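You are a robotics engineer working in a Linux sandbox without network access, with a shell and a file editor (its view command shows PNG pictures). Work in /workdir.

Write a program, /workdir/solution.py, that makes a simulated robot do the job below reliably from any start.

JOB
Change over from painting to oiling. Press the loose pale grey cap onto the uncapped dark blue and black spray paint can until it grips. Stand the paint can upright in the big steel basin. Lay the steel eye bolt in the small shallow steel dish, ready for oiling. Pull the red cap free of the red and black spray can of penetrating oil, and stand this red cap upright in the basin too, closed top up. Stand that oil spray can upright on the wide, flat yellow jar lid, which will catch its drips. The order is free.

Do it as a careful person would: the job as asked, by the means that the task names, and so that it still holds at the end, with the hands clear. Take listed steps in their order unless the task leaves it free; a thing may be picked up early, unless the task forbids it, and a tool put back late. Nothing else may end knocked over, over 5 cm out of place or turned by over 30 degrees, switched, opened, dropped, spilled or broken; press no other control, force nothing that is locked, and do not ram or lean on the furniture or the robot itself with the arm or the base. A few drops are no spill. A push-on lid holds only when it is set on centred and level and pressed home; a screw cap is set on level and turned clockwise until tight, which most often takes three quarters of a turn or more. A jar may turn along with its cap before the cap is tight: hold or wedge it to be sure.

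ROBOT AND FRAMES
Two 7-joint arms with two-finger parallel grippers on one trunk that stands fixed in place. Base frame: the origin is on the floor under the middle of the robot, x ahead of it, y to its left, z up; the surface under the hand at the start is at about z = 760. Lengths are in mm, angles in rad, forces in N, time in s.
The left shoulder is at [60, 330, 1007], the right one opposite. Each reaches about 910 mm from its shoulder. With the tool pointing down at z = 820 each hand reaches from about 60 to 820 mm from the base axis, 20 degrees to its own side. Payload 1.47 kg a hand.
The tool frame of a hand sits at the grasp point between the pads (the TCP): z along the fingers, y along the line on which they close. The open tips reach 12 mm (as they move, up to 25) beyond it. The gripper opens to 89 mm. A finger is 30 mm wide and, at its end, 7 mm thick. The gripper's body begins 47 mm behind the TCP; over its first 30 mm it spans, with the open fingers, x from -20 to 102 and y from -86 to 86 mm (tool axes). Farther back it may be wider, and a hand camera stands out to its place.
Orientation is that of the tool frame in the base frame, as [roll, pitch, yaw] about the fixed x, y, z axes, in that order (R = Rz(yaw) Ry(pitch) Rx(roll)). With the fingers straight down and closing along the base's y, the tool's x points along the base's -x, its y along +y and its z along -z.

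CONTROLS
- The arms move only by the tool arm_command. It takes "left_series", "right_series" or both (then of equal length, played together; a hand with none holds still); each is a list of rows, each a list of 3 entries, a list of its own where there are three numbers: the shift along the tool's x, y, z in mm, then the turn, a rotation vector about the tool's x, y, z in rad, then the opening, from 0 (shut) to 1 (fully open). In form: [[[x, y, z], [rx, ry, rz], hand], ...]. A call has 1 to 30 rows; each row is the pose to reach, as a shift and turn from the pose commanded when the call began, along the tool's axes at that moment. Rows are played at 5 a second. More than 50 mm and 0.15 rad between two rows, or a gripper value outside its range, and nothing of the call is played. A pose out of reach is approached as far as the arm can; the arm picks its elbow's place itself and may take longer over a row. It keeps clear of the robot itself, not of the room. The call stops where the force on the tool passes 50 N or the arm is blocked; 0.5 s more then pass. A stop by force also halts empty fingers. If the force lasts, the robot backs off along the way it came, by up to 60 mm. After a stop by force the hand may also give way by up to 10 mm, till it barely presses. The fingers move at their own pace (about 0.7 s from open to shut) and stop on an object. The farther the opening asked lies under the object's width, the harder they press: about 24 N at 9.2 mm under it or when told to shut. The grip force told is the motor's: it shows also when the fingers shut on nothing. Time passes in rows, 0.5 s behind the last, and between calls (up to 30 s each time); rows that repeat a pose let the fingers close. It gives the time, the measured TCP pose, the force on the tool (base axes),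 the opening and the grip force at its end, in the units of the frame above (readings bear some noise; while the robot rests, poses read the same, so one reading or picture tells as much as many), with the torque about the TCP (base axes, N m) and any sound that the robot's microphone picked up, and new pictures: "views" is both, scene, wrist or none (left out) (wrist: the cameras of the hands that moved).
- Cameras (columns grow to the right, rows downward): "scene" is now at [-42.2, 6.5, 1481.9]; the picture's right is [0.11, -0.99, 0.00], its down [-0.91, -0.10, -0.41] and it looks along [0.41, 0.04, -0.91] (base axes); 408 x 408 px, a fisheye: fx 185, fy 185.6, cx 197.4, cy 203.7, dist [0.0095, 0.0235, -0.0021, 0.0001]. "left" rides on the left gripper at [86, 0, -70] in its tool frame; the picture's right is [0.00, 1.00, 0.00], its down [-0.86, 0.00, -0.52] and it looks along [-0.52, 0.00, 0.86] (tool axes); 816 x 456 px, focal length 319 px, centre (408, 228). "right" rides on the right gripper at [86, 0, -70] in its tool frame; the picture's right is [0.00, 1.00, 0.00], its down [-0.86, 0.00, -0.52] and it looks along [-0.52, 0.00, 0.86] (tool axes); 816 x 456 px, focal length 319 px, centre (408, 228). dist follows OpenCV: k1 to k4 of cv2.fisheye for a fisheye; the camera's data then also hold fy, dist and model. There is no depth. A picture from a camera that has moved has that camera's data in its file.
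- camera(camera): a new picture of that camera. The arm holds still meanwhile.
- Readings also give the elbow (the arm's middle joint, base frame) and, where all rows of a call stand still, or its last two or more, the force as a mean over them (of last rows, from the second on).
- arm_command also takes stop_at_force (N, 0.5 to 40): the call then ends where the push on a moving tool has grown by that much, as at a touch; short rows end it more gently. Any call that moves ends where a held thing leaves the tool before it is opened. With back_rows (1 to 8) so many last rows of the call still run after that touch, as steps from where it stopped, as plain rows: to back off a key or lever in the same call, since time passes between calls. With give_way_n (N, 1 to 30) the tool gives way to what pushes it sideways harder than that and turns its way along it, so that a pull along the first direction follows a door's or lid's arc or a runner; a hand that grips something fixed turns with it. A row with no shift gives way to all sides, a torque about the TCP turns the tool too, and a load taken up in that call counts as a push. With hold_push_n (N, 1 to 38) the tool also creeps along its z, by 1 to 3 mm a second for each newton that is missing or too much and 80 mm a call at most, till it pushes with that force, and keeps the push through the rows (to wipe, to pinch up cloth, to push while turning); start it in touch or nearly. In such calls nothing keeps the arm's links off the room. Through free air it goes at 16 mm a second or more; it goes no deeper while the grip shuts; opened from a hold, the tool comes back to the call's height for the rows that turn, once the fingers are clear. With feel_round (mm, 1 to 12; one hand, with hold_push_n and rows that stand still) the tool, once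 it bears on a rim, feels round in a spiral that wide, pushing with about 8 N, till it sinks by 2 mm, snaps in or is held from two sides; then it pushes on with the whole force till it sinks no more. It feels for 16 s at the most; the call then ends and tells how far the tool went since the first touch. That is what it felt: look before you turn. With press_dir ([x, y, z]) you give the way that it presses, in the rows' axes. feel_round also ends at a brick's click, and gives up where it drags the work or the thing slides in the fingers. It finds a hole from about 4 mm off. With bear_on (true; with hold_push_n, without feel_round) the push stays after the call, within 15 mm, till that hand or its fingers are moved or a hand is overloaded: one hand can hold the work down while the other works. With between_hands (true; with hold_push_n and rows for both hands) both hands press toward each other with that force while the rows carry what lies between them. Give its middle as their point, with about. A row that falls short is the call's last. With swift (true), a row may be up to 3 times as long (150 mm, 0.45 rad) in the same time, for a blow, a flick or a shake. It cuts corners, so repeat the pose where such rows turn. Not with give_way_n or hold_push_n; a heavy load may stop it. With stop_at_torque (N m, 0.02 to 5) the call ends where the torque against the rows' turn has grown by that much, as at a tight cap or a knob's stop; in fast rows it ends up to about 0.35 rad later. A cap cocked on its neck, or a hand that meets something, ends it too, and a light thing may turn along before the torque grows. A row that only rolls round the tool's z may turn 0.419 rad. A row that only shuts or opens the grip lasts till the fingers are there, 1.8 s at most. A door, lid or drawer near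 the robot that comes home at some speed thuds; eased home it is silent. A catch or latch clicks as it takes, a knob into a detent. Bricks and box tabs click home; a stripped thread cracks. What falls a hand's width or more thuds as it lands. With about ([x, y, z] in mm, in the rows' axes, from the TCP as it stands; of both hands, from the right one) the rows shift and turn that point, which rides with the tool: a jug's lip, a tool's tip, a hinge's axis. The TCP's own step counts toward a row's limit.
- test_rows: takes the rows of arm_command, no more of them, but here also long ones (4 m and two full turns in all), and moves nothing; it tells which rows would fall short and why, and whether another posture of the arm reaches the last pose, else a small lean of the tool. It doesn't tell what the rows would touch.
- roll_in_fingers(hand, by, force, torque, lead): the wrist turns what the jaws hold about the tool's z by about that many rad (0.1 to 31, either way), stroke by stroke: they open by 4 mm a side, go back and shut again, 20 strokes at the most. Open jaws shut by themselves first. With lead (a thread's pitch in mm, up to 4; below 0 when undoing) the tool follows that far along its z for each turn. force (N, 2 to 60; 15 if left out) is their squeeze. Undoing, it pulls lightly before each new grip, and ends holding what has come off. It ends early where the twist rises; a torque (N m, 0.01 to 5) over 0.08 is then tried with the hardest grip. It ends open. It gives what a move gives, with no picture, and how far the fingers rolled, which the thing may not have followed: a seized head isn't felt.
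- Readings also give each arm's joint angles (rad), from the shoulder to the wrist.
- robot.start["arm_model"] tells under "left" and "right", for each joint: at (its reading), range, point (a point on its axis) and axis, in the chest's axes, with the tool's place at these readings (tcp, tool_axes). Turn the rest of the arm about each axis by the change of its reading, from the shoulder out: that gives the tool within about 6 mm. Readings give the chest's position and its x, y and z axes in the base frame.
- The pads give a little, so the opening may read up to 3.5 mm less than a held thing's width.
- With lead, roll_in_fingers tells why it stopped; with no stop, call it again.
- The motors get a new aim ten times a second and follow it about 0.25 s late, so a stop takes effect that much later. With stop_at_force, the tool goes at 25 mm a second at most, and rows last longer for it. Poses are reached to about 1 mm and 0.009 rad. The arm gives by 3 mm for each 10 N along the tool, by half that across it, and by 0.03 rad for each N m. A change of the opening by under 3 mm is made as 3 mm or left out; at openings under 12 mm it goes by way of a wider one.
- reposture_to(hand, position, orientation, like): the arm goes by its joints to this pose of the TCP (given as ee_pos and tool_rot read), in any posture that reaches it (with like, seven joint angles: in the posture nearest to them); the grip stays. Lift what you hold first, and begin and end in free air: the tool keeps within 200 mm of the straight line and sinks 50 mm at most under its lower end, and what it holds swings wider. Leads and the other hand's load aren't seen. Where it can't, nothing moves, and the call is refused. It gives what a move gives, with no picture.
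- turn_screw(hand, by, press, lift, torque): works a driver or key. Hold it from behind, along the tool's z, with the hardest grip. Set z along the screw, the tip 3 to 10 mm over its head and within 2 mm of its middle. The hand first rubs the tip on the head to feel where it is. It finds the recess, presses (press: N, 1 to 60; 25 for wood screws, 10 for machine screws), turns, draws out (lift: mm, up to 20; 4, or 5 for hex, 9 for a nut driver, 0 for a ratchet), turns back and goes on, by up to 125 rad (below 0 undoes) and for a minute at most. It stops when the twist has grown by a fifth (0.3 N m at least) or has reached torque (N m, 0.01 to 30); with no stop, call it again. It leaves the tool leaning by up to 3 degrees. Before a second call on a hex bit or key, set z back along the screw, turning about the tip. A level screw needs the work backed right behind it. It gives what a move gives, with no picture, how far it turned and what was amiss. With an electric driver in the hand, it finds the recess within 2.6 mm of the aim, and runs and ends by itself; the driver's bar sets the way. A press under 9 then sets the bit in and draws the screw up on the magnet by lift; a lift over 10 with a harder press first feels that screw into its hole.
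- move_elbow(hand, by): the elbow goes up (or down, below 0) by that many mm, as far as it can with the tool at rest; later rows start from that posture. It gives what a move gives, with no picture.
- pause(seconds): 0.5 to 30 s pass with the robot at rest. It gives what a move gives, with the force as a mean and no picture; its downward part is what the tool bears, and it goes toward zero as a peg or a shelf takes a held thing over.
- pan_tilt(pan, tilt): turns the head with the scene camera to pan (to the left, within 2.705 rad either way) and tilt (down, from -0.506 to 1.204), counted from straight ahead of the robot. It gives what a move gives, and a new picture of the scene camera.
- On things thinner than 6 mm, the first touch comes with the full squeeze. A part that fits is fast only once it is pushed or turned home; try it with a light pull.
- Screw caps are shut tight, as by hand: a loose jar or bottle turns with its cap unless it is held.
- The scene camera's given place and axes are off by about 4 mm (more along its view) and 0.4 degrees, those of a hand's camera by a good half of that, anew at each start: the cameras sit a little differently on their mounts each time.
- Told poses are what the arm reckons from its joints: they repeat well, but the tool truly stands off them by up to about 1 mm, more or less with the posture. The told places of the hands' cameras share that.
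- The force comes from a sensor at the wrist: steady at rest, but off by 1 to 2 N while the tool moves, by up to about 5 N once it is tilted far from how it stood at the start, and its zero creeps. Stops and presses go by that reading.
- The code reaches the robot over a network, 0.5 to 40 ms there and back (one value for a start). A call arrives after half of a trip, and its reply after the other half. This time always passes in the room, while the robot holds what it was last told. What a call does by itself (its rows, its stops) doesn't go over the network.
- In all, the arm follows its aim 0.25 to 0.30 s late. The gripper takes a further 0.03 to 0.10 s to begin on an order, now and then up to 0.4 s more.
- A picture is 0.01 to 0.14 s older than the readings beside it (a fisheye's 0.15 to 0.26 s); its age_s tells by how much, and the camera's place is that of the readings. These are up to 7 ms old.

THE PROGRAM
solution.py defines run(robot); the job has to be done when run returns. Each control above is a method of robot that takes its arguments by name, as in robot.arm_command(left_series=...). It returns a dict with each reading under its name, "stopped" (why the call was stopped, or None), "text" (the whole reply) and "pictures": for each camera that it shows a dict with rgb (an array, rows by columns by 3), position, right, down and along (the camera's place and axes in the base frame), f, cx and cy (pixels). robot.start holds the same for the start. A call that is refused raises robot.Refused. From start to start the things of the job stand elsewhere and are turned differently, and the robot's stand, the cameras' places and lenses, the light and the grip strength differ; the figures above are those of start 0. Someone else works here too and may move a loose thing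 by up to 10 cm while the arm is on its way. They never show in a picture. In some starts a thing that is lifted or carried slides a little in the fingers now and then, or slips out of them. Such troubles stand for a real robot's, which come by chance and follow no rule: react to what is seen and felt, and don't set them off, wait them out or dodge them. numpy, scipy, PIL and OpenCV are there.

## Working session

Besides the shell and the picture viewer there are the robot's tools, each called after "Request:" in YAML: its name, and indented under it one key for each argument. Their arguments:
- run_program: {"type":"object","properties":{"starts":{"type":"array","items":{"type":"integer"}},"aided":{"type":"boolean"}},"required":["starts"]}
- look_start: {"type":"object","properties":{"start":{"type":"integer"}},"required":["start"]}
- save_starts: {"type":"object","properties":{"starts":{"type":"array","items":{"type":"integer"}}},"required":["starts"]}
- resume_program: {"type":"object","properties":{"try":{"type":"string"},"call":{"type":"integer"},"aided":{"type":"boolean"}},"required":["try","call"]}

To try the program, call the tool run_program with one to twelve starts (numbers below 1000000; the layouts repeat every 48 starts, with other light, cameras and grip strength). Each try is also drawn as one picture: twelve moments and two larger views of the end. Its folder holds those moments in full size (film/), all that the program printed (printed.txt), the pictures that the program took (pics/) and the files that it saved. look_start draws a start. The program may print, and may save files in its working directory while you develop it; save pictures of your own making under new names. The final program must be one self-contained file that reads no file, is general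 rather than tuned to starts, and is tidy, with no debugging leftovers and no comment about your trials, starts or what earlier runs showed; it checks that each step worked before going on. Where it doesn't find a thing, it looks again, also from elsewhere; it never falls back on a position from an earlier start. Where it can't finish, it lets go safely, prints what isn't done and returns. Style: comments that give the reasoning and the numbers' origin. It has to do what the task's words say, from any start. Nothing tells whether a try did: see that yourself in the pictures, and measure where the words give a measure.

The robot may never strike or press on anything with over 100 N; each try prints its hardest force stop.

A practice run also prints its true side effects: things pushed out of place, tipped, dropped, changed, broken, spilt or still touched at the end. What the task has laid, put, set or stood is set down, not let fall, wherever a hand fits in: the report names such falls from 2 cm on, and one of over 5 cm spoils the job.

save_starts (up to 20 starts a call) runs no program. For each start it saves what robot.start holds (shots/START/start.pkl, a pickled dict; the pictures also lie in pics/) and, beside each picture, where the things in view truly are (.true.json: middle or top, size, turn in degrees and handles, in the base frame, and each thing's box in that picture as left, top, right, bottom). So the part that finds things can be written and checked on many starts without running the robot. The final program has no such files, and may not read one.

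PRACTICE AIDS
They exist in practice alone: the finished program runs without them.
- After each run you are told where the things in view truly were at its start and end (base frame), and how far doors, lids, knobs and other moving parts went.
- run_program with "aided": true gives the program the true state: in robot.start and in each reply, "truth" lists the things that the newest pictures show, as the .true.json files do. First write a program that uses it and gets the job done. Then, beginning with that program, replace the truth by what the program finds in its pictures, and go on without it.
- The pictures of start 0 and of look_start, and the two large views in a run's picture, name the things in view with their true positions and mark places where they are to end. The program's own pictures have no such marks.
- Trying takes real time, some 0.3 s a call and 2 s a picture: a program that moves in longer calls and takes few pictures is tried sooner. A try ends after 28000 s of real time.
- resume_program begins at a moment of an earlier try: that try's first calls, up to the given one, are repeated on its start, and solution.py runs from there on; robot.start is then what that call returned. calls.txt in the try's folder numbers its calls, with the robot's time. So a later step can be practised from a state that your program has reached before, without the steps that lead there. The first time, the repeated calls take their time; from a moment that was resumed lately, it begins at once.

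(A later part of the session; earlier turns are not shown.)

```bash
cd /workdir; cat dev/build.sh; wc -l src/*.py; cat src/1_things.py
```

```text
cd /workdir && cat src/1_things.py src/2_arm.py src/3_sight.py src/3b_scene.py src/4_plan.py src/5_job.py > dev/final.py
if [ "$1" = final ]; then cp dev/final.py solution.py; else cat dev/final.py dev/log.py dev/watch.py $1 > solution.py; fi
python -m pyflakes solution.py 2>/dev/null | head; python -c "import ast;ast.parse(open('/workdir/solution.py').read())"
  196 src/1_things.py
  251 src/2_arm.py
  328 src/3_sight.py
  143 src/3b_scene.py
  269 src/4_plan.py
  545 src/5_job.py
 1732 total
"""Change over from painting to oiling.

The program keeps a model of where the things of the job are, found by fitting
their known shapes to the pictures of the two hand cameras.  A loop picks the
first part of the job that the model shows as not done, plans it against that
model, and looks again before each grasp and after each release.  So a thing
that was moved, or that slipped from the fingers, is simply found and taken anew.

Lengths are in mm and angles in rad, in the base frame unless said otherwise.
"""
import math
import re
from collections import Counter, namedtuple

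import cv2
import numpy as np
from scipy.spatial import ConvexHull, cKDTree
from scipy.spatial.transform import Rotation

BENCH = 760.0  # height of the work surface, from the job's description
UP = np.array([0.0, 0.0, 1.0])
DEG = math.pi / 180


class Trouble(Exception):
    """A step did not go as planned; the job goes on after a fresh look."""


class Changed(Trouble):
    """Something is not where the plan had it; this is no failure, the plan is made anew."""


class Dropped(Trouble):
    """A load has left the fingers."""

    def __init__(self, kind, arm):
        super().__init__(f"the {kind} slipped from the fingers")
        self.kind, self.arm = kind, arm


class OutOfReach(Trouble):
    """No grasp or no place was found for a thing."""

    def __init__(self, name):
        super().__init__(f"no hand can do that with the {name}")
        self.name = name


def bearing(vector):
    vector = np.asarray(vector)
    return np.arctan2(vector[..., 1], vector[..., 0])


def level(angle):
    """The level unit vector(s) with this bearing."""
    return np.stack([np.cos(angle), np.sin(angle), np.zeros_like(angle)], -1)


def wrap(angle):
    return (angle + np.pi) % (2 * np.pi) - np.pi


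def apart(a, b):
    """Distance as seen from above."""
    return np.linalg.norm(np.asarray(a)[..., :2] - np.asarray(b)[..., :2], axis=-1)


def unit(vector):
    return vector / (np.linalg.norm(vector, axis=-1, keepdims=True) + 1e-9)


def square_to(axis):
    """Two unit vectors square to each axis and to each other; the first is level."""
    first = unit(np.cross(axis, UP + [1e-5, 0, 0]))
    return first, np.cross(axis, first)


# ---------------------------------------------------------------------------
# The things.  All sizes were measured on the objects themselves.
# ---------------------------------------------------------------------------

# radius, length: the cylinder that holds the shape.  grip: where along the axis
# the TCP goes.  floor: the height at which things stand on or in it.  walls: for
# a vessel, (inner radius, height) of its stepped inside.
Shape = namedtuple("Shape", "radius length grip floor walls", defaults=(None, None, None))
SHAPES = {
    # A bare can is held 39 under its nozzle: the palm, 47 behind the TCP, stays
    # off the nozzle and the pads still reach the cylinder below the dome.
    "paint can": Shape(33, 179, 140),
    "oil can": Shape(33, 162, 123),
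    # A cap is held so high that the tips, up to 25 under the TCP, end above its rim.
    "capped paint can": Shape(33, 199, 179),
    "capped oil can": Shape(33, 176, 159),
    "grey cap": Shape(33, 51, 31),
    "red cap": Shape(33, 46, 29),
    # The bolt's foot is the middle of its eye; it is held on the shank beside the eye.
    "eye bolt": Shape(16, 69, 36),
    "yellow lid": Shape(56, 16, floor=16),
    "basin": Shape(116, 75, floor=5, walls=((85, 25), (91, 50), (98, 75))),
    "dish": Shape(75, 42, floor=14, walls=((65, 42),)),
}
CAP_OF = {"paint can": "grey cap", "oil can": "red cap"}
BOLT_RADIUS = 4.0  # of the wire of eye and shank


class Thing:
    """A shape somewhere: the middle of its foot and the unit axis from foot to top."""

    def __init__(self, kind, foot, axis=UP):
        self.kind = kind
        self.shape = SHAPES[kind]
        self.foot = np.array(foot, float)
        self.axis = np.array(axis, float)

    def at(self, height):
        return self.foot + height * self.axis

    @property
    def middle(self):
        return self.at(self.shape.length / 2)

    @property
    def lying(self):
        return abs(self.axis[2]) < 0.5

    @property
    def toppled(self):
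        return self.axis[2] < 0.5 and self.kind != "eye bolt"

    @property
    def base(self):
        """The point under its middle, on what it rests on."""
        if self.kind == "eye bolt":
            return self.at((self.shape.length - self.shape.radius) / 2) - BOLT_RADIUS * UP
        return self.middle - UP * (self.shape.radius if self.lying else self.shape.length / 2)

    def settled(self):
        """The same thing with its axis truly level or plumb."""
        axis = level(bearing(self.axis)) if self.lying else UP * np.sign(self.axis[2])
        return Thing(self.kind, self.middle - axis * self.shape.length / 2, axis)

    def into_tool(self, pose):
        turn = rotation(pose)
        return Thing(self.kind, (self.foot - pose[:3]) @ turn, self.axis @ turn)

    def out_of_tool(self, pose):
        turn = rotation(pose)
        return Thing(self.kind, pose[:3] + turn @ self.foot, turn @ self.axis)

    def points(self):
        """Points on its surface, close enough together to test for collisions."""
        heights = np.linspace(0, self.shape.length, 2 + int(self.shape.length / 30))
        first, second = square_to(self.axis)
        if self.kind == "eye bolt":
            heights[0] = -self.shape.radius
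        radius = BOLT_RADIUS if self.kind == "eye bolt" else self.shape.radius
        angles = np.arange(12)[:, None] * 30 * DEG
        ring = radius * (np.cos(angles) * first + np.sin(angles) * second)
        return (self.foot + heights[:, None, None] * self.axis + ring).reshape(-1, 3)

    def prisms(self, points):
        """The thing as upright prisms: for each, the points' level distance and its top."""
        radius, length, _, _, walls = self.shape
        if walls:
            out = apart(points, self.foot)
            return [(np.maximum(inner - out, out - radius), self.foot[2] + top)
                    for inner, top in walls]
        if not self.lying:
            return [(apart(points, self.middle) - radius,
                     max(self.foot[2], self.at(length)[2]))]
        way = level(bearing(self.axis))
        offset = points - self.middle
        half = np.ptp(self.points() @ way) / 2 + (radius / 2 if self.kind == "eye bolt" else 0)
        beside = np.maximum(abs(offset @ way) - half, abs(offset @ np.cross(UP, way)) - radius)
        return [(beside, self.points()[:, 2].max())]


def clearance(points, things):
    """The least distance between the points (last axis but one) and any of the things."""
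    least = np.full(points.shape[:-1], 1e3)
    for thing in things:
        for beside, top in thing.prisms(points):
            gap = np.hypot(np.maximum(beside, 0), np.maximum(points[..., 2] - top, 0))
            least = np.minimum(least, gap)
    return least.min(-1)


def lift_needed(points, things, margin):
    """How far the points must rise to clear the bench and the things that are within the margin."""
    floor = np.full(points.shape[:-1], BENCH)
    for thing in things:
        for beside, top in thing.prisms(points):
            floor = np.where(beside < margin, np.maximum(floor, top), floor)
    return (floor - points[..., 2]).max(-1)
```

```bash
cd /workdir; cat src/2_arm.py
```

```text
# ---------------------------------------------------------------------------
# The arms.  A pose is [x, y, z, tilt, lean, heading]: at zero angles the fingers
# point down with the camera on the +x side; heading turns the hand about the
# vertical, lean swings the fingers toward the camera's side, tilt swings them
# sideways.  Without tilt the fingers close along a level line.
# ---------------------------------------------------------------------------

FULL_OPENING = 89.0
FULL_SQUEEZE = 12.0  # asked this far under a thing's width, the grip is at its hardest
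CARRY_STEP = 18.0  # a row; at this speed a can that slips lands without tipping over
TRAVEL_HEIGHT = BENCH + 250  # the tips pass 25 over the tallest thing, the capped paint can


def rotation(pose):
    pose = np.asarray(pose, float)
    angles = np.stack([np.pi + pose[..., 3], -pose[..., 4], pose[..., 5]], -1)
    turns = Rotation.from_euler("xyz", angles.reshape(-1, 3)).as_matrix()
    return turns.reshape(pose.shape[:-1] + (3, 3))


def placed(points, poses):
    """Points of the tool frame in the base frame, for each pose."""
    poses = np.asarray(poses)
    return poses[..., None, :3] + points @ np.swapaxes(rotation(poses), -1, -2)


def shifted(poses, by):
    poses = np.array(poses, float)
    poses[..., :3] += by
    return poses


def backed(poses, distance):
    """The poses drawn back along the fingers."""
    return shifted(poses, -distance * rotation(poses)[..., 2])


def between(waypoints, step, turn=0.13):
    """Poses along the waypoints, at most a step and a turn apart, without the first."""
    poses = []
    for a, b in zip(waypoints[:-1], waypoints[1:]):
        count = max(np.linalg.norm(b[:3] - a[:3]) / step, abs(b[3:] - a[3:]).sum() / turn)
        poses += list(np.linspace(a, b, math.ceil(count) + 1)[1:])
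    return np.array(poses or [waypoints[-1]])


def tip_reach(gap):
    """How far the tips stand beyond the TCP (measured by touching the bench)."""
    return np.interp(gap, [25, 45, 66, 89], [25.0, 23.6, 19.6, 12.3])


def box(xs, ys, zs):
    return np.stack(np.meshgrid(xs, ys, zs), -1).reshape(-1, 3).astype(float)


def hand_points(gap):
    """The hand's outline in the tool frame, measured with the other hand's camera."""
    tip, half = tip_reach(gap), gap / 2
    knuckle = np.interp(gap, [30, 66, 89], [66, 80, 86]), np.interp(gap, [30, 89], [-48, -70])
    side = np.vstack([
        box([-15, 15], [half, half + 7], [tip]),
        box([-15, 15], [half + 13], [tip - 12, tip - 30, tip - 48]),
        box([0], [knuckle[0]], [knuckle[1]]),
        box([0], [(knuckle[0] + half + 13) / 2], [(knuckle[1] + tip - 48) / 2]),
        box([-25, 25], [17, 52], [-47]),
        box([-36, 36], [20, 48], [-85, -120, -150]),
        box([-58], [18], [-84, -122]),
        box([-33, 33], [22], [-185]),
        box([0], [45], [-185]),
        np.array([[98, 14, -69], [111, 14, -87], [75, 14, -83], [88, 14, -101], [60, 5, -111]]),
    ])
    return np.vstack([side, side * [1, -1, 1]])


class Chain:
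    """One arm's kinematics, from the model that the robot gives; works on many poses at once."""

    LIMIT_MARGIN = 0.12  # kept from each joint's stops
    LEAST_BEND = 0.8  # the elbow is straight at 0.4, where the arm no longer follows well
    # A wrist bent farther back than this does not straighten on the way out: the
    # forearm rolls over instead, and in that posture the arm reaches less far.
    LEAST_PITCH = -0.15

    def __init__(self, start, side):
        model, chest = start["arm_model"][side], np.array(start["chest position"])
        self.at = np.array(model["at"])
        self.points, self.axes = np.array(model["point"]) + chest, unit(np.array(model["axis"]))
        self.tcp, self.tool = np.array(model["tcp"]) + chest, np.array(model["tool_axes"]).T
        self.low, self.high = np.array(model["range"]).T + [[self.LIMIT_MARGIN], [-self.LIMIT_MARGIN]]
        self.low[3] = self.LEAST_BEND
        self.shoulder = self.points[0]
        self.sense = self.axes[0, 2]  # the two arms count their rolling joints opposite ways

    def forward(self, joints):
        turn, shift = np.tile(np.eye(3), (len(joints), 1, 1)), np.zeros((len(joints), 3))
        points, axes = [], []
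        for point, axis, angle in zip(self.points, self.axes, (joints - self.at).T):
            points.append(turn @ point + shift)
            axes.append(turn @ axis)
            turn = turn @ Rotation.from_rotvec(angle[:, None] * axis).as_matrix()
            shift = points[-1] - turn @ point
        return turn @ self.tcp + shift, turn @ self.tool, np.stack(points, 1), np.stack(axes, 1)

    def outward(self, places):
        return bearing(np.asarray(places)[..., :3] - self.shoulder)

    def solve(self, poses, wrist_up=False, slack=1.2):
        """Joint angles for the poses, elbow up, and whether each pose is reached within the slack.

        With wrist_up the forearm is rolled so that the wrist rides above a level hand.
        """
        poses = np.atleast_2d(poses)
        outward = self.outward(poses)
        joints = np.tile([0, 0.3, 0, 1.9, 0, 0, 0], (len(poses), 1))
        joints[:, 0] = self.sense * outward
        joints[:, 5] = 0.9 - poses[:, 4] * np.cos(poses[:, 5] - outward)
        joints[:, 6] = self.sense * (outward - poses[:, 5])
        if wrist_up:
            joints[:, [1, 4, 5, 6]] = 0.6, 1.7, 1.3, -2.6
        joints = np.clip(joints, self.low, self.high)
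        wanted = rotation(poses)
        for _ in range(30):  # damped least squares; 300 mm count as much as one radian
            tcp, tool, points, axes = self.forward(joints)
            twist = Rotation.from_matrix(wanted @ np.swapaxes(tool, 1, 2)).as_rotvec()
            error = np.hstack([(poses[:, :3] - tcp) / 300, twist])
            reached = np.linalg.norm(error, axis=1) < slack / 300
            if reached.all():
                break
            rates = np.concatenate([np.cross(axes, tcp[:, None] - points) / 300, axes], 2)
            normal = np.swapaxes(rates, 1, 2) @ rates + 0.003 * np.eye(6)
            step = (rates @ np.linalg.solve(normal, error[..., None]))[..., 0]
            step /= np.maximum(1, abs(step).max(1, keepdims=True) / 0.35)
            joints = np.clip(joints + step, self.low, self.high)
        return joints, reached

    def wrist_points(self, joints):
        """The underside of the wrist and the forearm, which are about 50 in radius."""
        points = self.forward(joints)[2]
        elbow, wrist, flange = points[:, 3], points[:, 4], points[:, 6]
        spine = np.stack([wrist + (flange - wrist) / 2, wrist, wrist + (elbow - wrist) / 4], 1)
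        skin = 50 * unit(np.vstack([box([-1, 0, 1], [-1, 0, 1], [-1]), box([-1, 1], [-1, 1], [0])]))
        return (spine[:, :, None] + skin).reshape(len(joints), -1, 3)


class Arm:
    """One arm: moves it by absolute poses and keeps track of what it holds."""

    def __init__(self, robot, side, readings):
        self.robot, self.side, self.readings = robot, side, readings
        self.chain = Chain(robot.start, side)
        self.pose = np.zeros(6)  # the commanded pose, from which a call's rows count
        self.pose = self.measured()
        self.opening = FULL_OPENING
        self.load = None  # the held Thing, in the tool frame
        self.tare = 0.0  # the upward force that it read before it took that load
        self.heard = set()  # the sounds that its calls have told of
        self.unreached = []  # poses that it fell short of, whatever the model says
        self.sign = math.copysign(1, self.chain.shoulder[1])  # of y on its own side
        # Parked high and so far to its own side that the other hand may cross over.
        self.home = np.array([420, self.sign * 520, BENCH + 380, 0, 30 * DEG, 0])
        self.parked = False

    def read(self, name):
        return np.array(self.readings[f"{self.side}_{name}"], float)

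    @property
    def gap(self):
        return float(self.read("finger_gap"))

    @property
    def weight(self):
        return self.tare - self.read("contact_force")[2]

    @property
    def bent_back(self):
        return self.read("joint angles")[5] < Chain.LEAST_PITCH

    def measured(self):
        roll, pitch, yaw = self.read("tool_rot")
        heading = self.pose[5] + wrap(yaw - self.pose[5])
        return np.r_[self.read("ee_pos"), wrap(roll - np.pi), -pitch, heading]

    def call(self, control, **arguments):
        try:
            reply = getattr(self.robot, control)(**arguments)
        except self.robot.Refused as refusal:
            raise Trouble(f"the {self.side} arm refused {control}: {refusal}") from None
        self.readings.update(reply)
        for sounds in re.findall(r"heard: ([a-z, ]*)", reply["text"]):
            self.heard.update(re.findall(r"\w+", sounds))
        return reply

    def play(self, poses, **options):
        """Runs through the poses, one a row.  Returns why it was stopped, if it was."""
        for first in range(0, len(poses), 22):  # 22 rows turn by less than half a turn
            rows = poses[first:first + 22]
            base = rotation(self.pose)
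            shifts = (rows[:, :3] - self.pose[:3]) @ base
            turns = Rotation.from_matrix(base.T @ rotation(rows)).as_rotvec()
            series = [[shift.tolist(), turn.tolist(), self.opening / FULL_OPENING]
                      for shift, turn in zip(shifts, turns)]
            reply = self.call("arm_command", **{f"{self.side}_series": series}, **options)
            self.parked = False
            self.pose = self.measured() if reply["stopped"] else rows[-1].copy()
            if self.load and self.gap < self.opening + 3:
                kind, self.load = self.load.kind, None
                raise Dropped(kind, self)
            if reply["stopped"]:
                break
        return reply["stopped"]

    def move(self, *waypoints, within=3.0):
        """Moves through free air, more slowly with a load, and checks that it got there."""
        for _ in range(3):
            stopped = self.play(between([self.pose, *waypoints], CARRY_STEP if self.load else 40))
            if stopped:
                raise Trouble(f"the {self.side} arm was stopped: {stopped}")
            miss = self.measured() - self.pose
            if np.linalg.norm(miss[:3]) < within and abs(miss[3:]).max() < 0.025:
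                return
            self.pose, waypoints = self.measured(), waypoints[-1:]
        if np.linalg.norm(miss[:3]) > 4 or abs(miss[3:]).max() > 0.04:
            self.unreached.append(waypoints[-1])
            raise Trouble(f"the {self.side} arm fell short of its aim")

    def feel(self, pose, force, step=2.0):
        """Creeps toward the pose; tells whether a touch of this force ended the way."""
        return bool(self.play(between([self.pose, pose], step), stop_at_force=force))

    def set_opening(self, opening):
        self.opening = float(np.clip(opening, 0, FULL_OPENING))
        self.play(self.pose[None])

    def reposture(self, pose, wrist_up=False):
        """Goes to a pose in free air by the joints, into a known posture."""
        joints, _ = self.chain.solve(pose, wrist_up)
        reply = self.call("reposture_to", hand=self.side, position=pose[:3].tolist(),
                          orientation=[wrap(np.pi + pose[3]), -pose[4], wrap(pose[5])],
                          like=joints[0].tolist())
        self.pose = pose.copy()
        self.parked = False
        if reply["stopped"] or np.linalg.norm(self.measured()[:3] - pose[:3]) > 5:
            self.pose = self.measured()
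            raise Trouble(f"the {self.side} arm did not reach its posture")

    def points(self):
        """The hand and its load, in the tool frame."""
        hand = hand_points(self.gap)
        return np.vstack([hand, self.load.points()]) if self.load else hand
```

```bash
cd /workdir; cat src/3_sight.py src/3b_scene.py
```

```text
# ---------------------------------------------------------------------------
# Sight.  Every thing is a body of revolution (the bolt is two), so it shows as
# rings and two side lines.  A guess at its place is scored by how well edges
# run along these in the picture, and by the colours that lie between them.
# ---------------------------------------------------------------------------

# rings: (radius, height, slope); slope is the angle by which the surface that
# must face the camera is turned up from the wall's.  wall: (radius, from, to).
# patches: up to two of (colour, rings that have it).  mouth: a vessel's (radius, height).
Looks = namedtuple("Looks", "rings wall patches mouth", defaults=(None,))
# score: 0 to 1.  cover: the part of the thing's outline that the picture shows.
Sighting = namedtuple("Sighting", "thing score cover")
ENOUGH_COVER = 0.5
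GRAIN = 2.0  # a change of this many levels a pixel may be mere noise


def can_looks(colour, seam):
    """The foot and the label's two edges, then seam, dome, cup and nozzle."""
    rings = [(32.5, 1, -90), (32.5, 14, 0), (32, seam - 4, 0), (31.5, seam - 2, 55), (25.2, seam + 9, 50),
             (16, seam + 16.5, 70), (13, seam + 17, 80), (8, seam + 27.5, 80)]
    band = [(32.5, seam - depth, 0) for depth in (8, 11, 14)]
    dome = [(22, seam + 12, 60), (4, seam + 31, 90)]
    return Looks(rings, (32.5, 2, seam), [(colour, band), ("steel", dome)])


def cap_looks(colour, rim, top):
    skin = [(10, top, 90), (24, top, 90), (33, (rim + top) / 2, 0)]
    return Looks([(33, rim, 0 if rim else -90), (31.6, top - 4, 90)], (32.7, rim + 2, top - 4), [(colour, skin)])


def capped_looks(can, cap):
    return Looks(can.rings[:3] + cap.rings, (32.6, 2, cap.wall[2]), can.patches[:1] + cap.patches)


LOOKS = {
    "paint can": can_looks("blue", 147),
    "oil can": can_looks("red", 130),
    "capped paint can": capped_looks(can_looks("blue", 147), cap_looks("pale", 147, 199)),
    "capped oil can": capped_looks(can_looks("red", 130), cap_looks("red", 130, 176)),
    "grey cap": cap_looks("pale", 0, 51),
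    "red cap": cap_looks("red", 0, 46),
    # A cap as a vessel.  Its mouth is taken too small, to leave out the gloss round a closed top.
    "open grey cap": Looks([(31, 2, 90)], None, [("pale", [(10, 2, 90)])], (29, 51)),
    "open red cap": Looks([(31, 2, 90)], None, [("red", [(10, 2, 90)])], (29, 46)),
    "yellow lid": Looks([(55.5, 1, 0), (55, 15, 90)], None, [("yellow", [(40, 16, 90), (50, 16, 90)])]),
    "basin": Looks([(115.3, 75, 90), (106, 74, 90), (84, 9, 90)], None,
                   [("pale", [(40, 4, 90), (70, 4, 90)])], (106, 74)),
    "dish": Looks([(74, 42, 90), (70, 42, 90), (62, 15, 90)], None,
                  [("pale", [(25, 14, 90), (48, 14, 90)])], (72, 42)),
    "eye": Looks([(16, 0, 90), (8.5, 0, 90)], None, [("bright", [(12.2, 2, 90)])]),
    "shank": Looks([], (3.6, 18, 69), [("bright", [(0, height, 180) for height in range(20, 69, 8)])]),
}


def ramp(value, low, high):
    return np.clip((value - low) / (high - low), 0, 1)


def blur(image, sigma):
    return cv2.GaussianBlur(image, (0, 0), sigma)


def edge_field(rgb):
    """For each pixel, how clear an edge is (0 to 1) and twice the angle of its normal, as a vector.

    Edges count against the strongest one near by, so exposure does not matter,
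    and with the doubled angle the speckles of the bench add up to nothing.
    """
    lab = blur(cv2.cvtColor(rgb, cv2.COLOR_RGB2LAB).astype(np.float32), 1.0)
    across, down = cv2.Sobel(lab, -1, 1, 0) / 8, cv2.Sobel(lab, -1, 0, 1) / 8
    xx, yy, xy = (across ** 2).sum(2), (down ** 2).sum(2), (across * down).sum(2)
    strongest = cv2.dilate(xx + yy, np.ones((3, 3))) + GRAIN ** 2
    return np.dstack([xx - yy, 2 * xy]) / strongest[..., None]


def colour_fields(rgb):
    """For each colour name, how much each pixel is of it (0 to 1); hues are in degrees."""
    hue, saturation, value = cv2.split(cv2.cvtColor(blur(rgb.astype(np.float32), 1.0), cv2.COLOR_RGB2HSV))

    def tinted(middle, half):
        return ramp(abs((hue - middle + 180) % 360 - 180), half + 8, half) * ramp(saturation, 0.3, 0.45)

    around = np.minimum(cv2.medianBlur(value.astype(np.uint8), 61), 1.1 * np.median(value)) + 5.0
    neutral = ramp(saturation, 0.35, 0.22)
    rough = np.sqrt(blur((value - blur(value, 2.0)) ** 2, 2.0)) / (value + 10)
    return {"red": tinted(358, 10), "yellow": tinted(48, 10), "blue": tinted(220, 14),
            "pale": neutral * ramp(rough, 0.04, 0.02) * ramp(value / np.median(value), 0.7, 1.1),
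            "steel": neutral * ramp(value / np.median(value), 0.9, 1.3),
            "bright": neutral * ramp(value / around, 1.1, 1.6)}


class View:
    """One picture of a hand camera."""

    def __init__(self, picture, blinds):
        """blinds: sets of points, the convex outline of each hiding what lies behind it."""
        self.place = np.array(picture["position"], float)
        self.axes = np.array([picture["right"], picture["down"], picture["along"]], float)
        self.focal, self.centre = picture["f"], np.array([picture["cx"], picture["cy"]])
        self.edges = {0: edge_field(picture["rgb"])}
        self.colours = colour_fields(picture["rgb"])
        self.blinds = blinds
        self.hide([])

    def project(self, points):
        """Pixel and depth of points given from the camera's place."""
        local = points @ self.axes.T.astype(points.dtype)
        depth = np.maximum(local[..., 2], 1)
        return local[..., :2] / depth[..., None] * self.focal + self.centre.astype(points.dtype), depth

    def hide(self, blinds):
        """Sets for each pixel how far one can see; nowhere at the picture's border."""
        self.sight = np.full(self.edges[0].shape[:2], 1e4, np.float32)
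        outlines = [self.project(points - self.place) for points in self.blinds + blinds]
        for pixels, depth in sorted(outlines, key=lambda outline: -outline[1].mean()):
            if (depth > 10).sum() > 2:
                hull = cv2.convexHull(pixels[depth > 10].round().astype(np.int32))
                cv2.fillConvexPoly(self.sight, hull, depth.mean())
                cv2.polylines(self.sight, [hull], True, depth.mean(), 7)
        self.sight[[0, 1, -2, -1]] = self.sight[:, [0, 1, -2, -1]] = 0

    def index(self, pixels):
        rows, columns = self.sight.shape
        return (np.clip(pixels[..., 1] + 0.5, 0, rows - 1).astype(np.int32) * columns
                + np.clip(pixels[..., 0] + 0.5, 0, columns - 1).astype(np.int32))

    def evidence(self, name, feet, axes, step):
        """For each guess the sums [edge, points seen, points due], then [colour, points seen] twice.

        step is the spacing of the guesses: edges are smeared so that none falls between two.
        """
        looks = LOOKS[name]
        feet = (feet - self.place).astype(np.float32)
        axes = np.broadcast_to(axes, feet.shape).astype(np.float32)
        # In a frame turned toward the camera, the camera is `out` from the axis and `up` along it.
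        up = -(feet * axes).sum(-1, keepdims=True)
        toward = -feet - up * axes
        out = np.linalg.norm(toward, axis=-1, keepdims=True) + 1e-3
        frame = np.stack([toward / out, np.cross(axes, toward / out), axes], 1)

        def sample(radius, height, slope, angle, corner=False):
            """Surface points, their pixels, how squarely they face the camera, and which are in sight."""
            cos, sin = np.cos(angle), np.sin(angle)
            local = np.stack(np.broadcast_arrays(radius * cos, radius * sin, height), -1)
            points = feet[:, None] + local.astype(np.float32) @ frame
            facing = (np.cos(slope) * (out * cos - radius) + np.sin(slope) * (up - height)) / np.hypot(out, up - height)
            facing = np.where(slope > 3, 1, facing)
            if corner:  # an edge also shows where only the wall beside it faces the camera
                facing = np.maximum(facing, out * cos - radius)
            if looks.mouth:  # what lies inside shows only through the mouth
                part = (looks.mouth[1] - height) / (up - height)
                x, y = radius * cos * (1 - part) + out * part, radius * sin * (1 - part)
                facing *= (height >= looks.mouth[1]) | (np.hypot(x, y) < looks.mouth[0] - 2)
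            pixels, depth = self.project(points)
            index = self.index(pixels)
            return points, pixels, index, facing, (facing > 0) & (depth < self.sight.ravel()[index])

        sums = np.zeros((len(feet), 7), np.float32)
        spread = max(step, 1.2) * self.focal / np.median(np.hypot(out, up - looks.patches[-1][1][0][1])) / 2
        smear = int(2 ** round(math.log2(spread))) if spread > 1 else 0
        if smear not in self.edges:
            self.edges[smear] = blur(self.edges[0], smear) * math.hypot(1, smear / 1.2)
        field = self.edges[smear].reshape(-1, 2)
        spacing = 4.0 if step < 2 else 9.0
        lines = []
        if looks.rings:
            radius, height, slope, angle = round_points(looks.rings, spacing)
            tangent = np.stack([-np.sin(angle), np.cos(angle), 0 * angle], -1).astype(np.float32) @ frame
            lines.append((sample(radius, height, slope, angle, corner=True), tangent))
        if looks.wall:
            radius, low, high = looks.wall
            height = np.repeat(np.arange(low, high, spacing * min(1, radius / 10)), 2)
            angle = np.arccos(np.minimum(radius / out, 1)) * np.resize([1, -1], len(height))
            lines.append((sample(radius, height, np.where(out > radius, np.pi, 0), angle), axes[:, None]))
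        for (points, pixels, index, facing, seen), tangent in lines:
            run = self.project(points + tangent)[0] - pixels
            length = np.linalg.norm(run, axis=-1) + 1e-6
            # A line that runs toward the camera is short in the picture and counts for less.
            weight = np.minimum(1, length * np.linalg.norm(points, axis=-1) / self.focal) * spacing / 4
            x, y = run[..., 0] / length, run[..., 1] / length
            edge = field[index]
            agree = edge[..., 0] * (y * y - x * x) - edge[..., 1] * 2 * x * y
            sums[:, :3] += np.stack([(agree * weight * seen).sum(1), (weight * seen).sum(1),
                                     (weight * (facing > 0)).sum(1)], 1)
        for column, (colour, rings) in zip((3, 5), looks.patches):
            _, _, index, facing, seen = sample(*round_points(rings, 20.0))
            weight = seen * ramp(facing, 0.2, 0.5)  # at a grazing angle paint mirrors the room
            sums[:, column] = (self.colours[colour].ravel()[index] * weight).sum(1)
            sums[:, column + 1] = weight.sum(1)
        return sums


def round_points(rings, spacing):
    """Radius, height, slope and angle of points round the rings; large rings get them more thinly."""
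    rows = []
    for radius, height, slope in rings:
        count = max(1, round(2 * np.pi * math.sqrt(radius * 33) / spacing))
        rows += [(radius, height, slope * DEG, 2 * np.pi * i / count) for i in range(count)]
    return np.array(rows, np.float32).T


def hand_blinds(pose, gap):
    """Each finger, from its tip back to its knuckle."""
    tip, half = tip_reach(gap), gap / 2
    finger = np.vstack([box([-15, 15], [half + 1, half + 7], [tip]),
                        box([-15, 15], [half + 1, half + 14], [tip - 12, tip - 60])])
    link = np.vstack([box([-15, 18], [half + 4, half + 22], [tip - 45]), box([-15, 18], [half, half + 48], [-60])])
    return [placed(part * [1, side, 1], pose) for part in (finger, link) for side in (1, -1)]


def thing_blinds(thing):
    """A vessel hides things only with its wall, which is taken in twelve staves."""
    if thing.shape.walls:
        rim = thing.shape.radius * level(np.arange(13) * 30 * DEG)
        wall = thing.foot + np.stack([0.75 * rim, 0.95 * rim + thing.shape.length * UP], 1)
        return [wall[i:i + 2].reshape(-1, 3) for i in range(12)]
    return [thing.points()] if thing.shape.radius == 33 else []


def arm_blinds(arm):
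    """The hand, its load, and the wrist and forearm, which are about 50 in radius."""
    joints = arm.chain.forward(arm.read("joint angles")[None])[2][0]
    ball = 55 * unit(box([-1, 0, 1], [-1, 0, 1], [-1, 0, 1]))
    links = [np.vstack([joints[a] + ball, joints[b] + ball]) for a, b in ((3, 4), (4, 6))]
    return links + [placed(arm.points(), arm.measured())]


def appraise(views, kind, feet, axes, step):
    """For each guess its score (0 to 1), and the part of its outline that the views show."""
    if kind == "eye bolt":  # any bright line passes for a shank, so the weaker part decides
        eye, shank = appraise(views, "eye", feet, UP, step), appraise(views, "shank", feet, axes, step)
        return 0.8 * np.minimum(eye[0], shank[0]) + 0.1 * (eye[0] + shank[0]), (eye[1] + shank[1]) / 2
    sums = sum(view.evidence(kind, feet, axes, step) for view in views)
    edge, seen, due = sums.T[:3]
    # A few points agree by chance, so each mean begins with some points that say little.
    tints = ramp((sums[:, 3::2] + 1.2) / (sums[:, 4::2] + 2), -0.1, 0.7)[:, :len(LOOKS[kind].patches)]
    return edge / (seen + 8) * tints.prod(1), seen / (due + 1e-3)


def settle(view, thing, step=4.0):
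    """Climbs to the best score near a thing's place, in ever finer steps; one that lies may also turn."""
    if appraise([view], thing.kind, thing.foot[None], thing.axis, step)[1][0] < 0.2:
        return Sighting(thing, 0.0, 0.0)
    span = [0, -1, 1, -2, 2]  # in this order a tie leaves the thing where it is
    grid = box(span, span, span if thing.lying else [0])
    half, best = thing.shape.length / 2, np.zeros(3)
    while step > 0.4:
        for _ in range(3):
            guesses = best + step * grid
            axes = Rotation.from_rotvec(guesses * UP / thing.shape.length).apply(thing.axis)
            feet = thing.middle + guesses * [1, 1, 0] - half * axes
            scores, covers = appraise([view], thing.kind, feet, axes, step)
            index = np.argmax(scores)
            best = guesses[index]
            if abs(grid[index]).max() < 2:
                break
        step /= 2
    return Sighting(Thing(thing.kind, feet[index], axes[index]), scores[index], covers[index])


def right_way_round(view, cap):
    """A cap looks much the same from both ends, but through its mouth the edge of its floor shows."""
    ray = view.place - cap.middle
    ends = [cap, Thing(cap.kind, cap.at(cap.shape.length), -cap.axis)]
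    top_nearer, mouth_nearer = ends if ray @ cap.axis > 0 else ends[::-1]
    edge, seen = view.evidence(f"open {cap.kind}", top_nearer.foot[None], top_nearer.axis, 2.0)[0, :2]
    if seen < 12 or np.linalg.norm(ray) > 260:  # from farther off that edge merges with the rim
        return cap
    return mouth_nearer if edge / seen > 0.32 else top_nearer  # a mouth gives over 0.45, a top under 0.2


# Straight edges of a fully open finger, as pairs of ends in the tool frame: its
# tip, the tip and the far side of its pad, and two stretches of its back.
FINGER_EDGES = np.array([[[15.0, 51.0, 10.1], [15.0, 45.3, 10.0]],
                         [[11.5, 43.9, 10.6], [-12.5, 43.9, 10.6]],
                         [[-15.0, 43.9, 8.0], [-14.9, 43.9, -24.7]],
                         [[15.0, 51.4, 9.3], [15.0, 51.3, -6.5]],
                         [[15.0, 51.9, -7.6], [15.0, 52.2, -29.0]]])


def mount_error(view, edges, pose):
    """How far the camera sits off its told place, in its own axes, from where the fingers show."""
    ends = placed(np.vstack([FINGER_EDGES, FINGER_EDGES * [1, -1, 1]]), pose) - view.place
    points = np.linspace(ends[:, 0], ends[:, 1], 12)
    x, y = unit(np.diff(view.project(ends)[0], axis=1)[:, 0]).T
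    normal = np.stack([y * y - x * x, -2 * x * y], 1)
    best = np.zeros(3)
    for step, reach in (1.2, 9), (0.3, 4):
        guesses = best + step * box(*[np.arange(-reach, reach + 1)] * 3)
        pixels = view.project(points - (guesses @ view.axes)[:, None, None])[0]
        found = blur(edges, 1.5 * step).reshape(-1, 2)[view.index(pixels)]
        best = guesses[np.argmax((found * normal).sum((1, 2, 3)))]
    return best


def peaks(places, scores, count, spacing):
    """Indices of the best scores whose places are at least the spacing apart."""
    scores, found = scores.copy(), []
    while len(found) < count and scores.max() > 0:
        found.append(np.argmax(scores))
        scores[apart(places, places[found[-1]]) < spacing] = 0
    return found


def hunt(views, kind, places, axes, step):
    """The best sighting of a kind with its middle over one of the places and one of the axes."""
    def scan(kind, feet, axes):
        scores, covers = np.hstack([appraise(views, kind, feet[i:i + 2000], axes[i:i + 2000], step)
                                    for i in range(0, len(feet), 2000)])
        return scores * (covers * len(views) > 0.4)

    best = Sighting(None, 0.0, 0.0)
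    if kind == "eye bolt" and len(places):  # the eye looks the same from all sides, so it is sought first
        places = places[peaks(places, scan("eye", places, np.tile(UP, (len(places), 1))), 30, 12)]
    if not len(places):
        return best
    feet, axes = np.repeat(places, len(axes), 0), np.tile(axes, (len(places), 1))
    if kind != "eye bolt":
        feet = feet - axes * [1, 1, 0] * SHAPES[kind].length / 2
    for i in peaks(feet, scan(kind, feet, axes), 6, 25):
        # Each camera is a little off in its own way, so each view is fitted alone.
        fits = [settle(view, Thing(kind, feet[i], axes[i]), step / 2) for view in views]
        fits = [fit for fit in fits if fit.cover > ENOUGH_COVER]
        if fits and np.mean([fit.score for fit in fits]) > best.score:
            best = max(fits, key=lambda fit: fit.score)._replace(score=np.mean([fit.score for fit in fits]))
    return best


# ---------------------------------------------------------------------------
# The scene: where the things are, as far as the pictures have shown
# ---------------------------------------------------------------------------

# In the order of the search: what others stand on or in comes first, then what hides most.
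NAMES = ("basin", "dish", "yellow lid", "oil can", "paint can", "red cap", "grey cap", "eye bolt")
# A thing in plain view scores 0.35 to 0.8, tools and floor that resemble one up to 0.33, bare bench 0.1.
FOUND, KEPT = 0.34, 0.2
CLOSE_DOUBT, FAR_DOUBT = 5.0, 9.0  # the most that a place is off, seen from close by or from high up
NEAR = 130.0  # someone else moves a thing by 100 at the most
ROLL = 300.0  # a thing that falls may bounce and roll this far
IN_REACH = (300, 100), 750  # middle and radius of the area ahead that holds all the hands can reach


def name_of(kind):
    return kind.removeprefix("capped ")


class Scene:
    def __init__(self, arms):
        self.arms = arms
        self.things = {}  # by name; a held thing is its arm's load instead
        self.doubt = {}  # by how much each place may be off
        self.lost = set()  # not where `things` has them; they count as obstacles there till found
        self.seen = set()  # in the last picture
        self.fallen = {}  # where things slipped from the fingers; only these may have toppled
        self.ground = []  # places that are known to be bench, since a thing stood there
        self.front = 100.0  # no thing is sought nearer to the robot than this
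        self.finger_edges = {arm.side: [] for arm in arms}
        self.mount = {arm.side: np.zeros(3) for arm in arms}

    def known(self, but=None):
        return {name: thing for name, thing in self.things.items() if name not in self.lost and name != but}

    def missing(self):
        present = [*self.known().values(), *(arm.load for arm in self.arms if arm.load)]
        kinds = {thing.kind for thing in present}
        due = [name for name in NAMES if name not in CAP_OF.values()] + [CAP_OF[k] for k in CAP_OF if k in kinds]
        return [name for name in NAMES if name in due and name not in map(name_of, kinds)]

    def put(self, thing, doubt=CLOSE_DOUBT):
        name = name_of(thing.kind)
        self.things[name], self.doubt[name] = thing, doubt
        self.lost.discard(name)
        if name != thing.kind:
            self.things.pop(CAP_OF[name], None)
        return name

    def look(self, arm):
        """Takes a picture and brings everything that it shows up to date.  Returns the view."""
        picture = arm.call("camera", camera=arm.side)["pictures"][arm.side]
        pose = arm.measured()
        other, = (other for other in self.arms if other is not arm)
        view = View(picture, hand_blinds(pose, arm.gap) + arm_blinds(other))
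        # The open fingers stay put in the picture while the rest changes, so a few pictures add up.
        edges = self.finger_edges[arm.side]
        if len(edges) < 5 and arm.gap > FULL_OPENING - 1:
            edges.append(view.edges[0])
            self.mount[arm.side] = mount_error(view, sum(edges), pose)
        view.place += self.mount[arm.side] @ view.axes
        if arm.load:
            view.blinds.append(arm.load.out_of_tool(pose).points())
        self.seen = {name for name in NAMES if name in self.things and self.follow(view, name)}
        return view

    def follow(self, view, name):
        """Fits a thing at its last place, or else near by.  Tells whether the view shows it."""
        old = self.things[name]
        self.hide([view], name)
        fit, moved = settle(view, old, 1.0), settle(view, old, 4.0)
        if moved.score > 1.1 * fit.score:
            fit = moved
        if fit.cover < 0.3:
            return False
        if fit.score < FOUND:
            near = self.find([view], name, old.middle, NEAR)
            fit = near if near.score > max(FOUND, 1.3 * fit.score) else fit
        if fit.score < KEPT:
            if fit.cover > 0.6:
                self.lost.add(name)
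            return False
        # A ray is off by up to 0.012 rad, which along the bench is the more the
        # flatter it runs; and a short arc fits less well than a whole outline.
        ray = old.middle - view.place
        doubt = max(CLOSE_DOUBT, 0.012 * (ray @ ray) / max(-ray[2], 1)) + 3 * (fit.cover < ENOUGH_COVER)
        thing = fit.thing
        if doubt > self.doubt[name] and thing.kind == old.kind and np.linalg.norm(thing.foot - old.foot) < 1.6 * doubt:
            thing, doubt = old, self.doubt[name]  # a poorer view confirms the place, but does not better it
        if name in self.fallen and name in CAP_OF.values():
            thing = right_way_round(view, thing)
        self.put(thing, doubt)
        return True

    def hide(self, views, name):
        blinds = [blind for thing in self.known(but=name).values() for blind in thing_blinds(thing)]
        for view in views:
            view.hide(blinds)

    def places(self, name, around, radius, step):
        """A grid of the places where a thing could stand: on the bench, the lid or a vessel's floor."""
        span = np.arange(-radius, radius, step)
        grid = box(around[0] + span, around[1] + span, [BENCH])
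        grid = grid[(apart(grid, around) < radius) & (grid[:, 0] > self.front)]
        shape = SHAPES[name]
        for other in self.known(but=name).values():
            distance = apart(grid, other.middle)
            if other.shape.floor and not shape.floor:
                grid[distance < other.shape.radius, 2] = BENCH + other.shape.floor
            elif bool(other.shape.floor) == bool(shape.floor) and other.kind != "eye bolt":
                grid = grid[distance > other.shape.radius + shape.radius - 15]
        return grid

    def find(self, views, name, around, radius, toppled=False):
        """The best sighting of a thing within the radius, in any of its states."""
        self.hide(views, name)
        if name == "eye bolt":
            places = self.places(name, around, radius, 4.0) + BOLT_RADIUS * UP
            return hunt(views, name, places, level(np.arange(36) * 10 * DEG), 4.0)
        found = []
        for kind, shape in SHAPES.items():
            states = [(0, UP[None], 8.0)]  # the foot's height, the axes and the grid's step
            if toppled:
                states.append((shape.radius, level(np.arange(24) * 15 * DEG), 12.0))
            if toppled and kind in CAP_OF.values():
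                states.append((shape.length, -UP[None], 8.0))
            found += [hunt(views, kind, self.places(name, around, radius, step) + height * UP, axes, step)
                      for height, axes, step in states if name_of(kind) == name]
        return max(found, key=lambda sighting: sighting.score)

    def search(self, views):
        """Seeks what is missing: where it fell, if it did, and else all over the area within reach."""
        for name in NAMES:
            areas = [(self.fallen[name], ROLL, True)] if name in self.fallen else []
            for area in areas + [IN_REACH]:
                if name in self.missing():
                    best = self.find(views, name, *area)
                    if best.score > FOUND:
                        self.put(best.thing, FAR_DOUBT)
                        self.ground += list(best.thing.points()[:, :2])
        if not self.missing():  # floor and pedestal show beyond the bench's edge and must not pass for things
            self.front = np.min(self.ground, 0)[0] - 60
```

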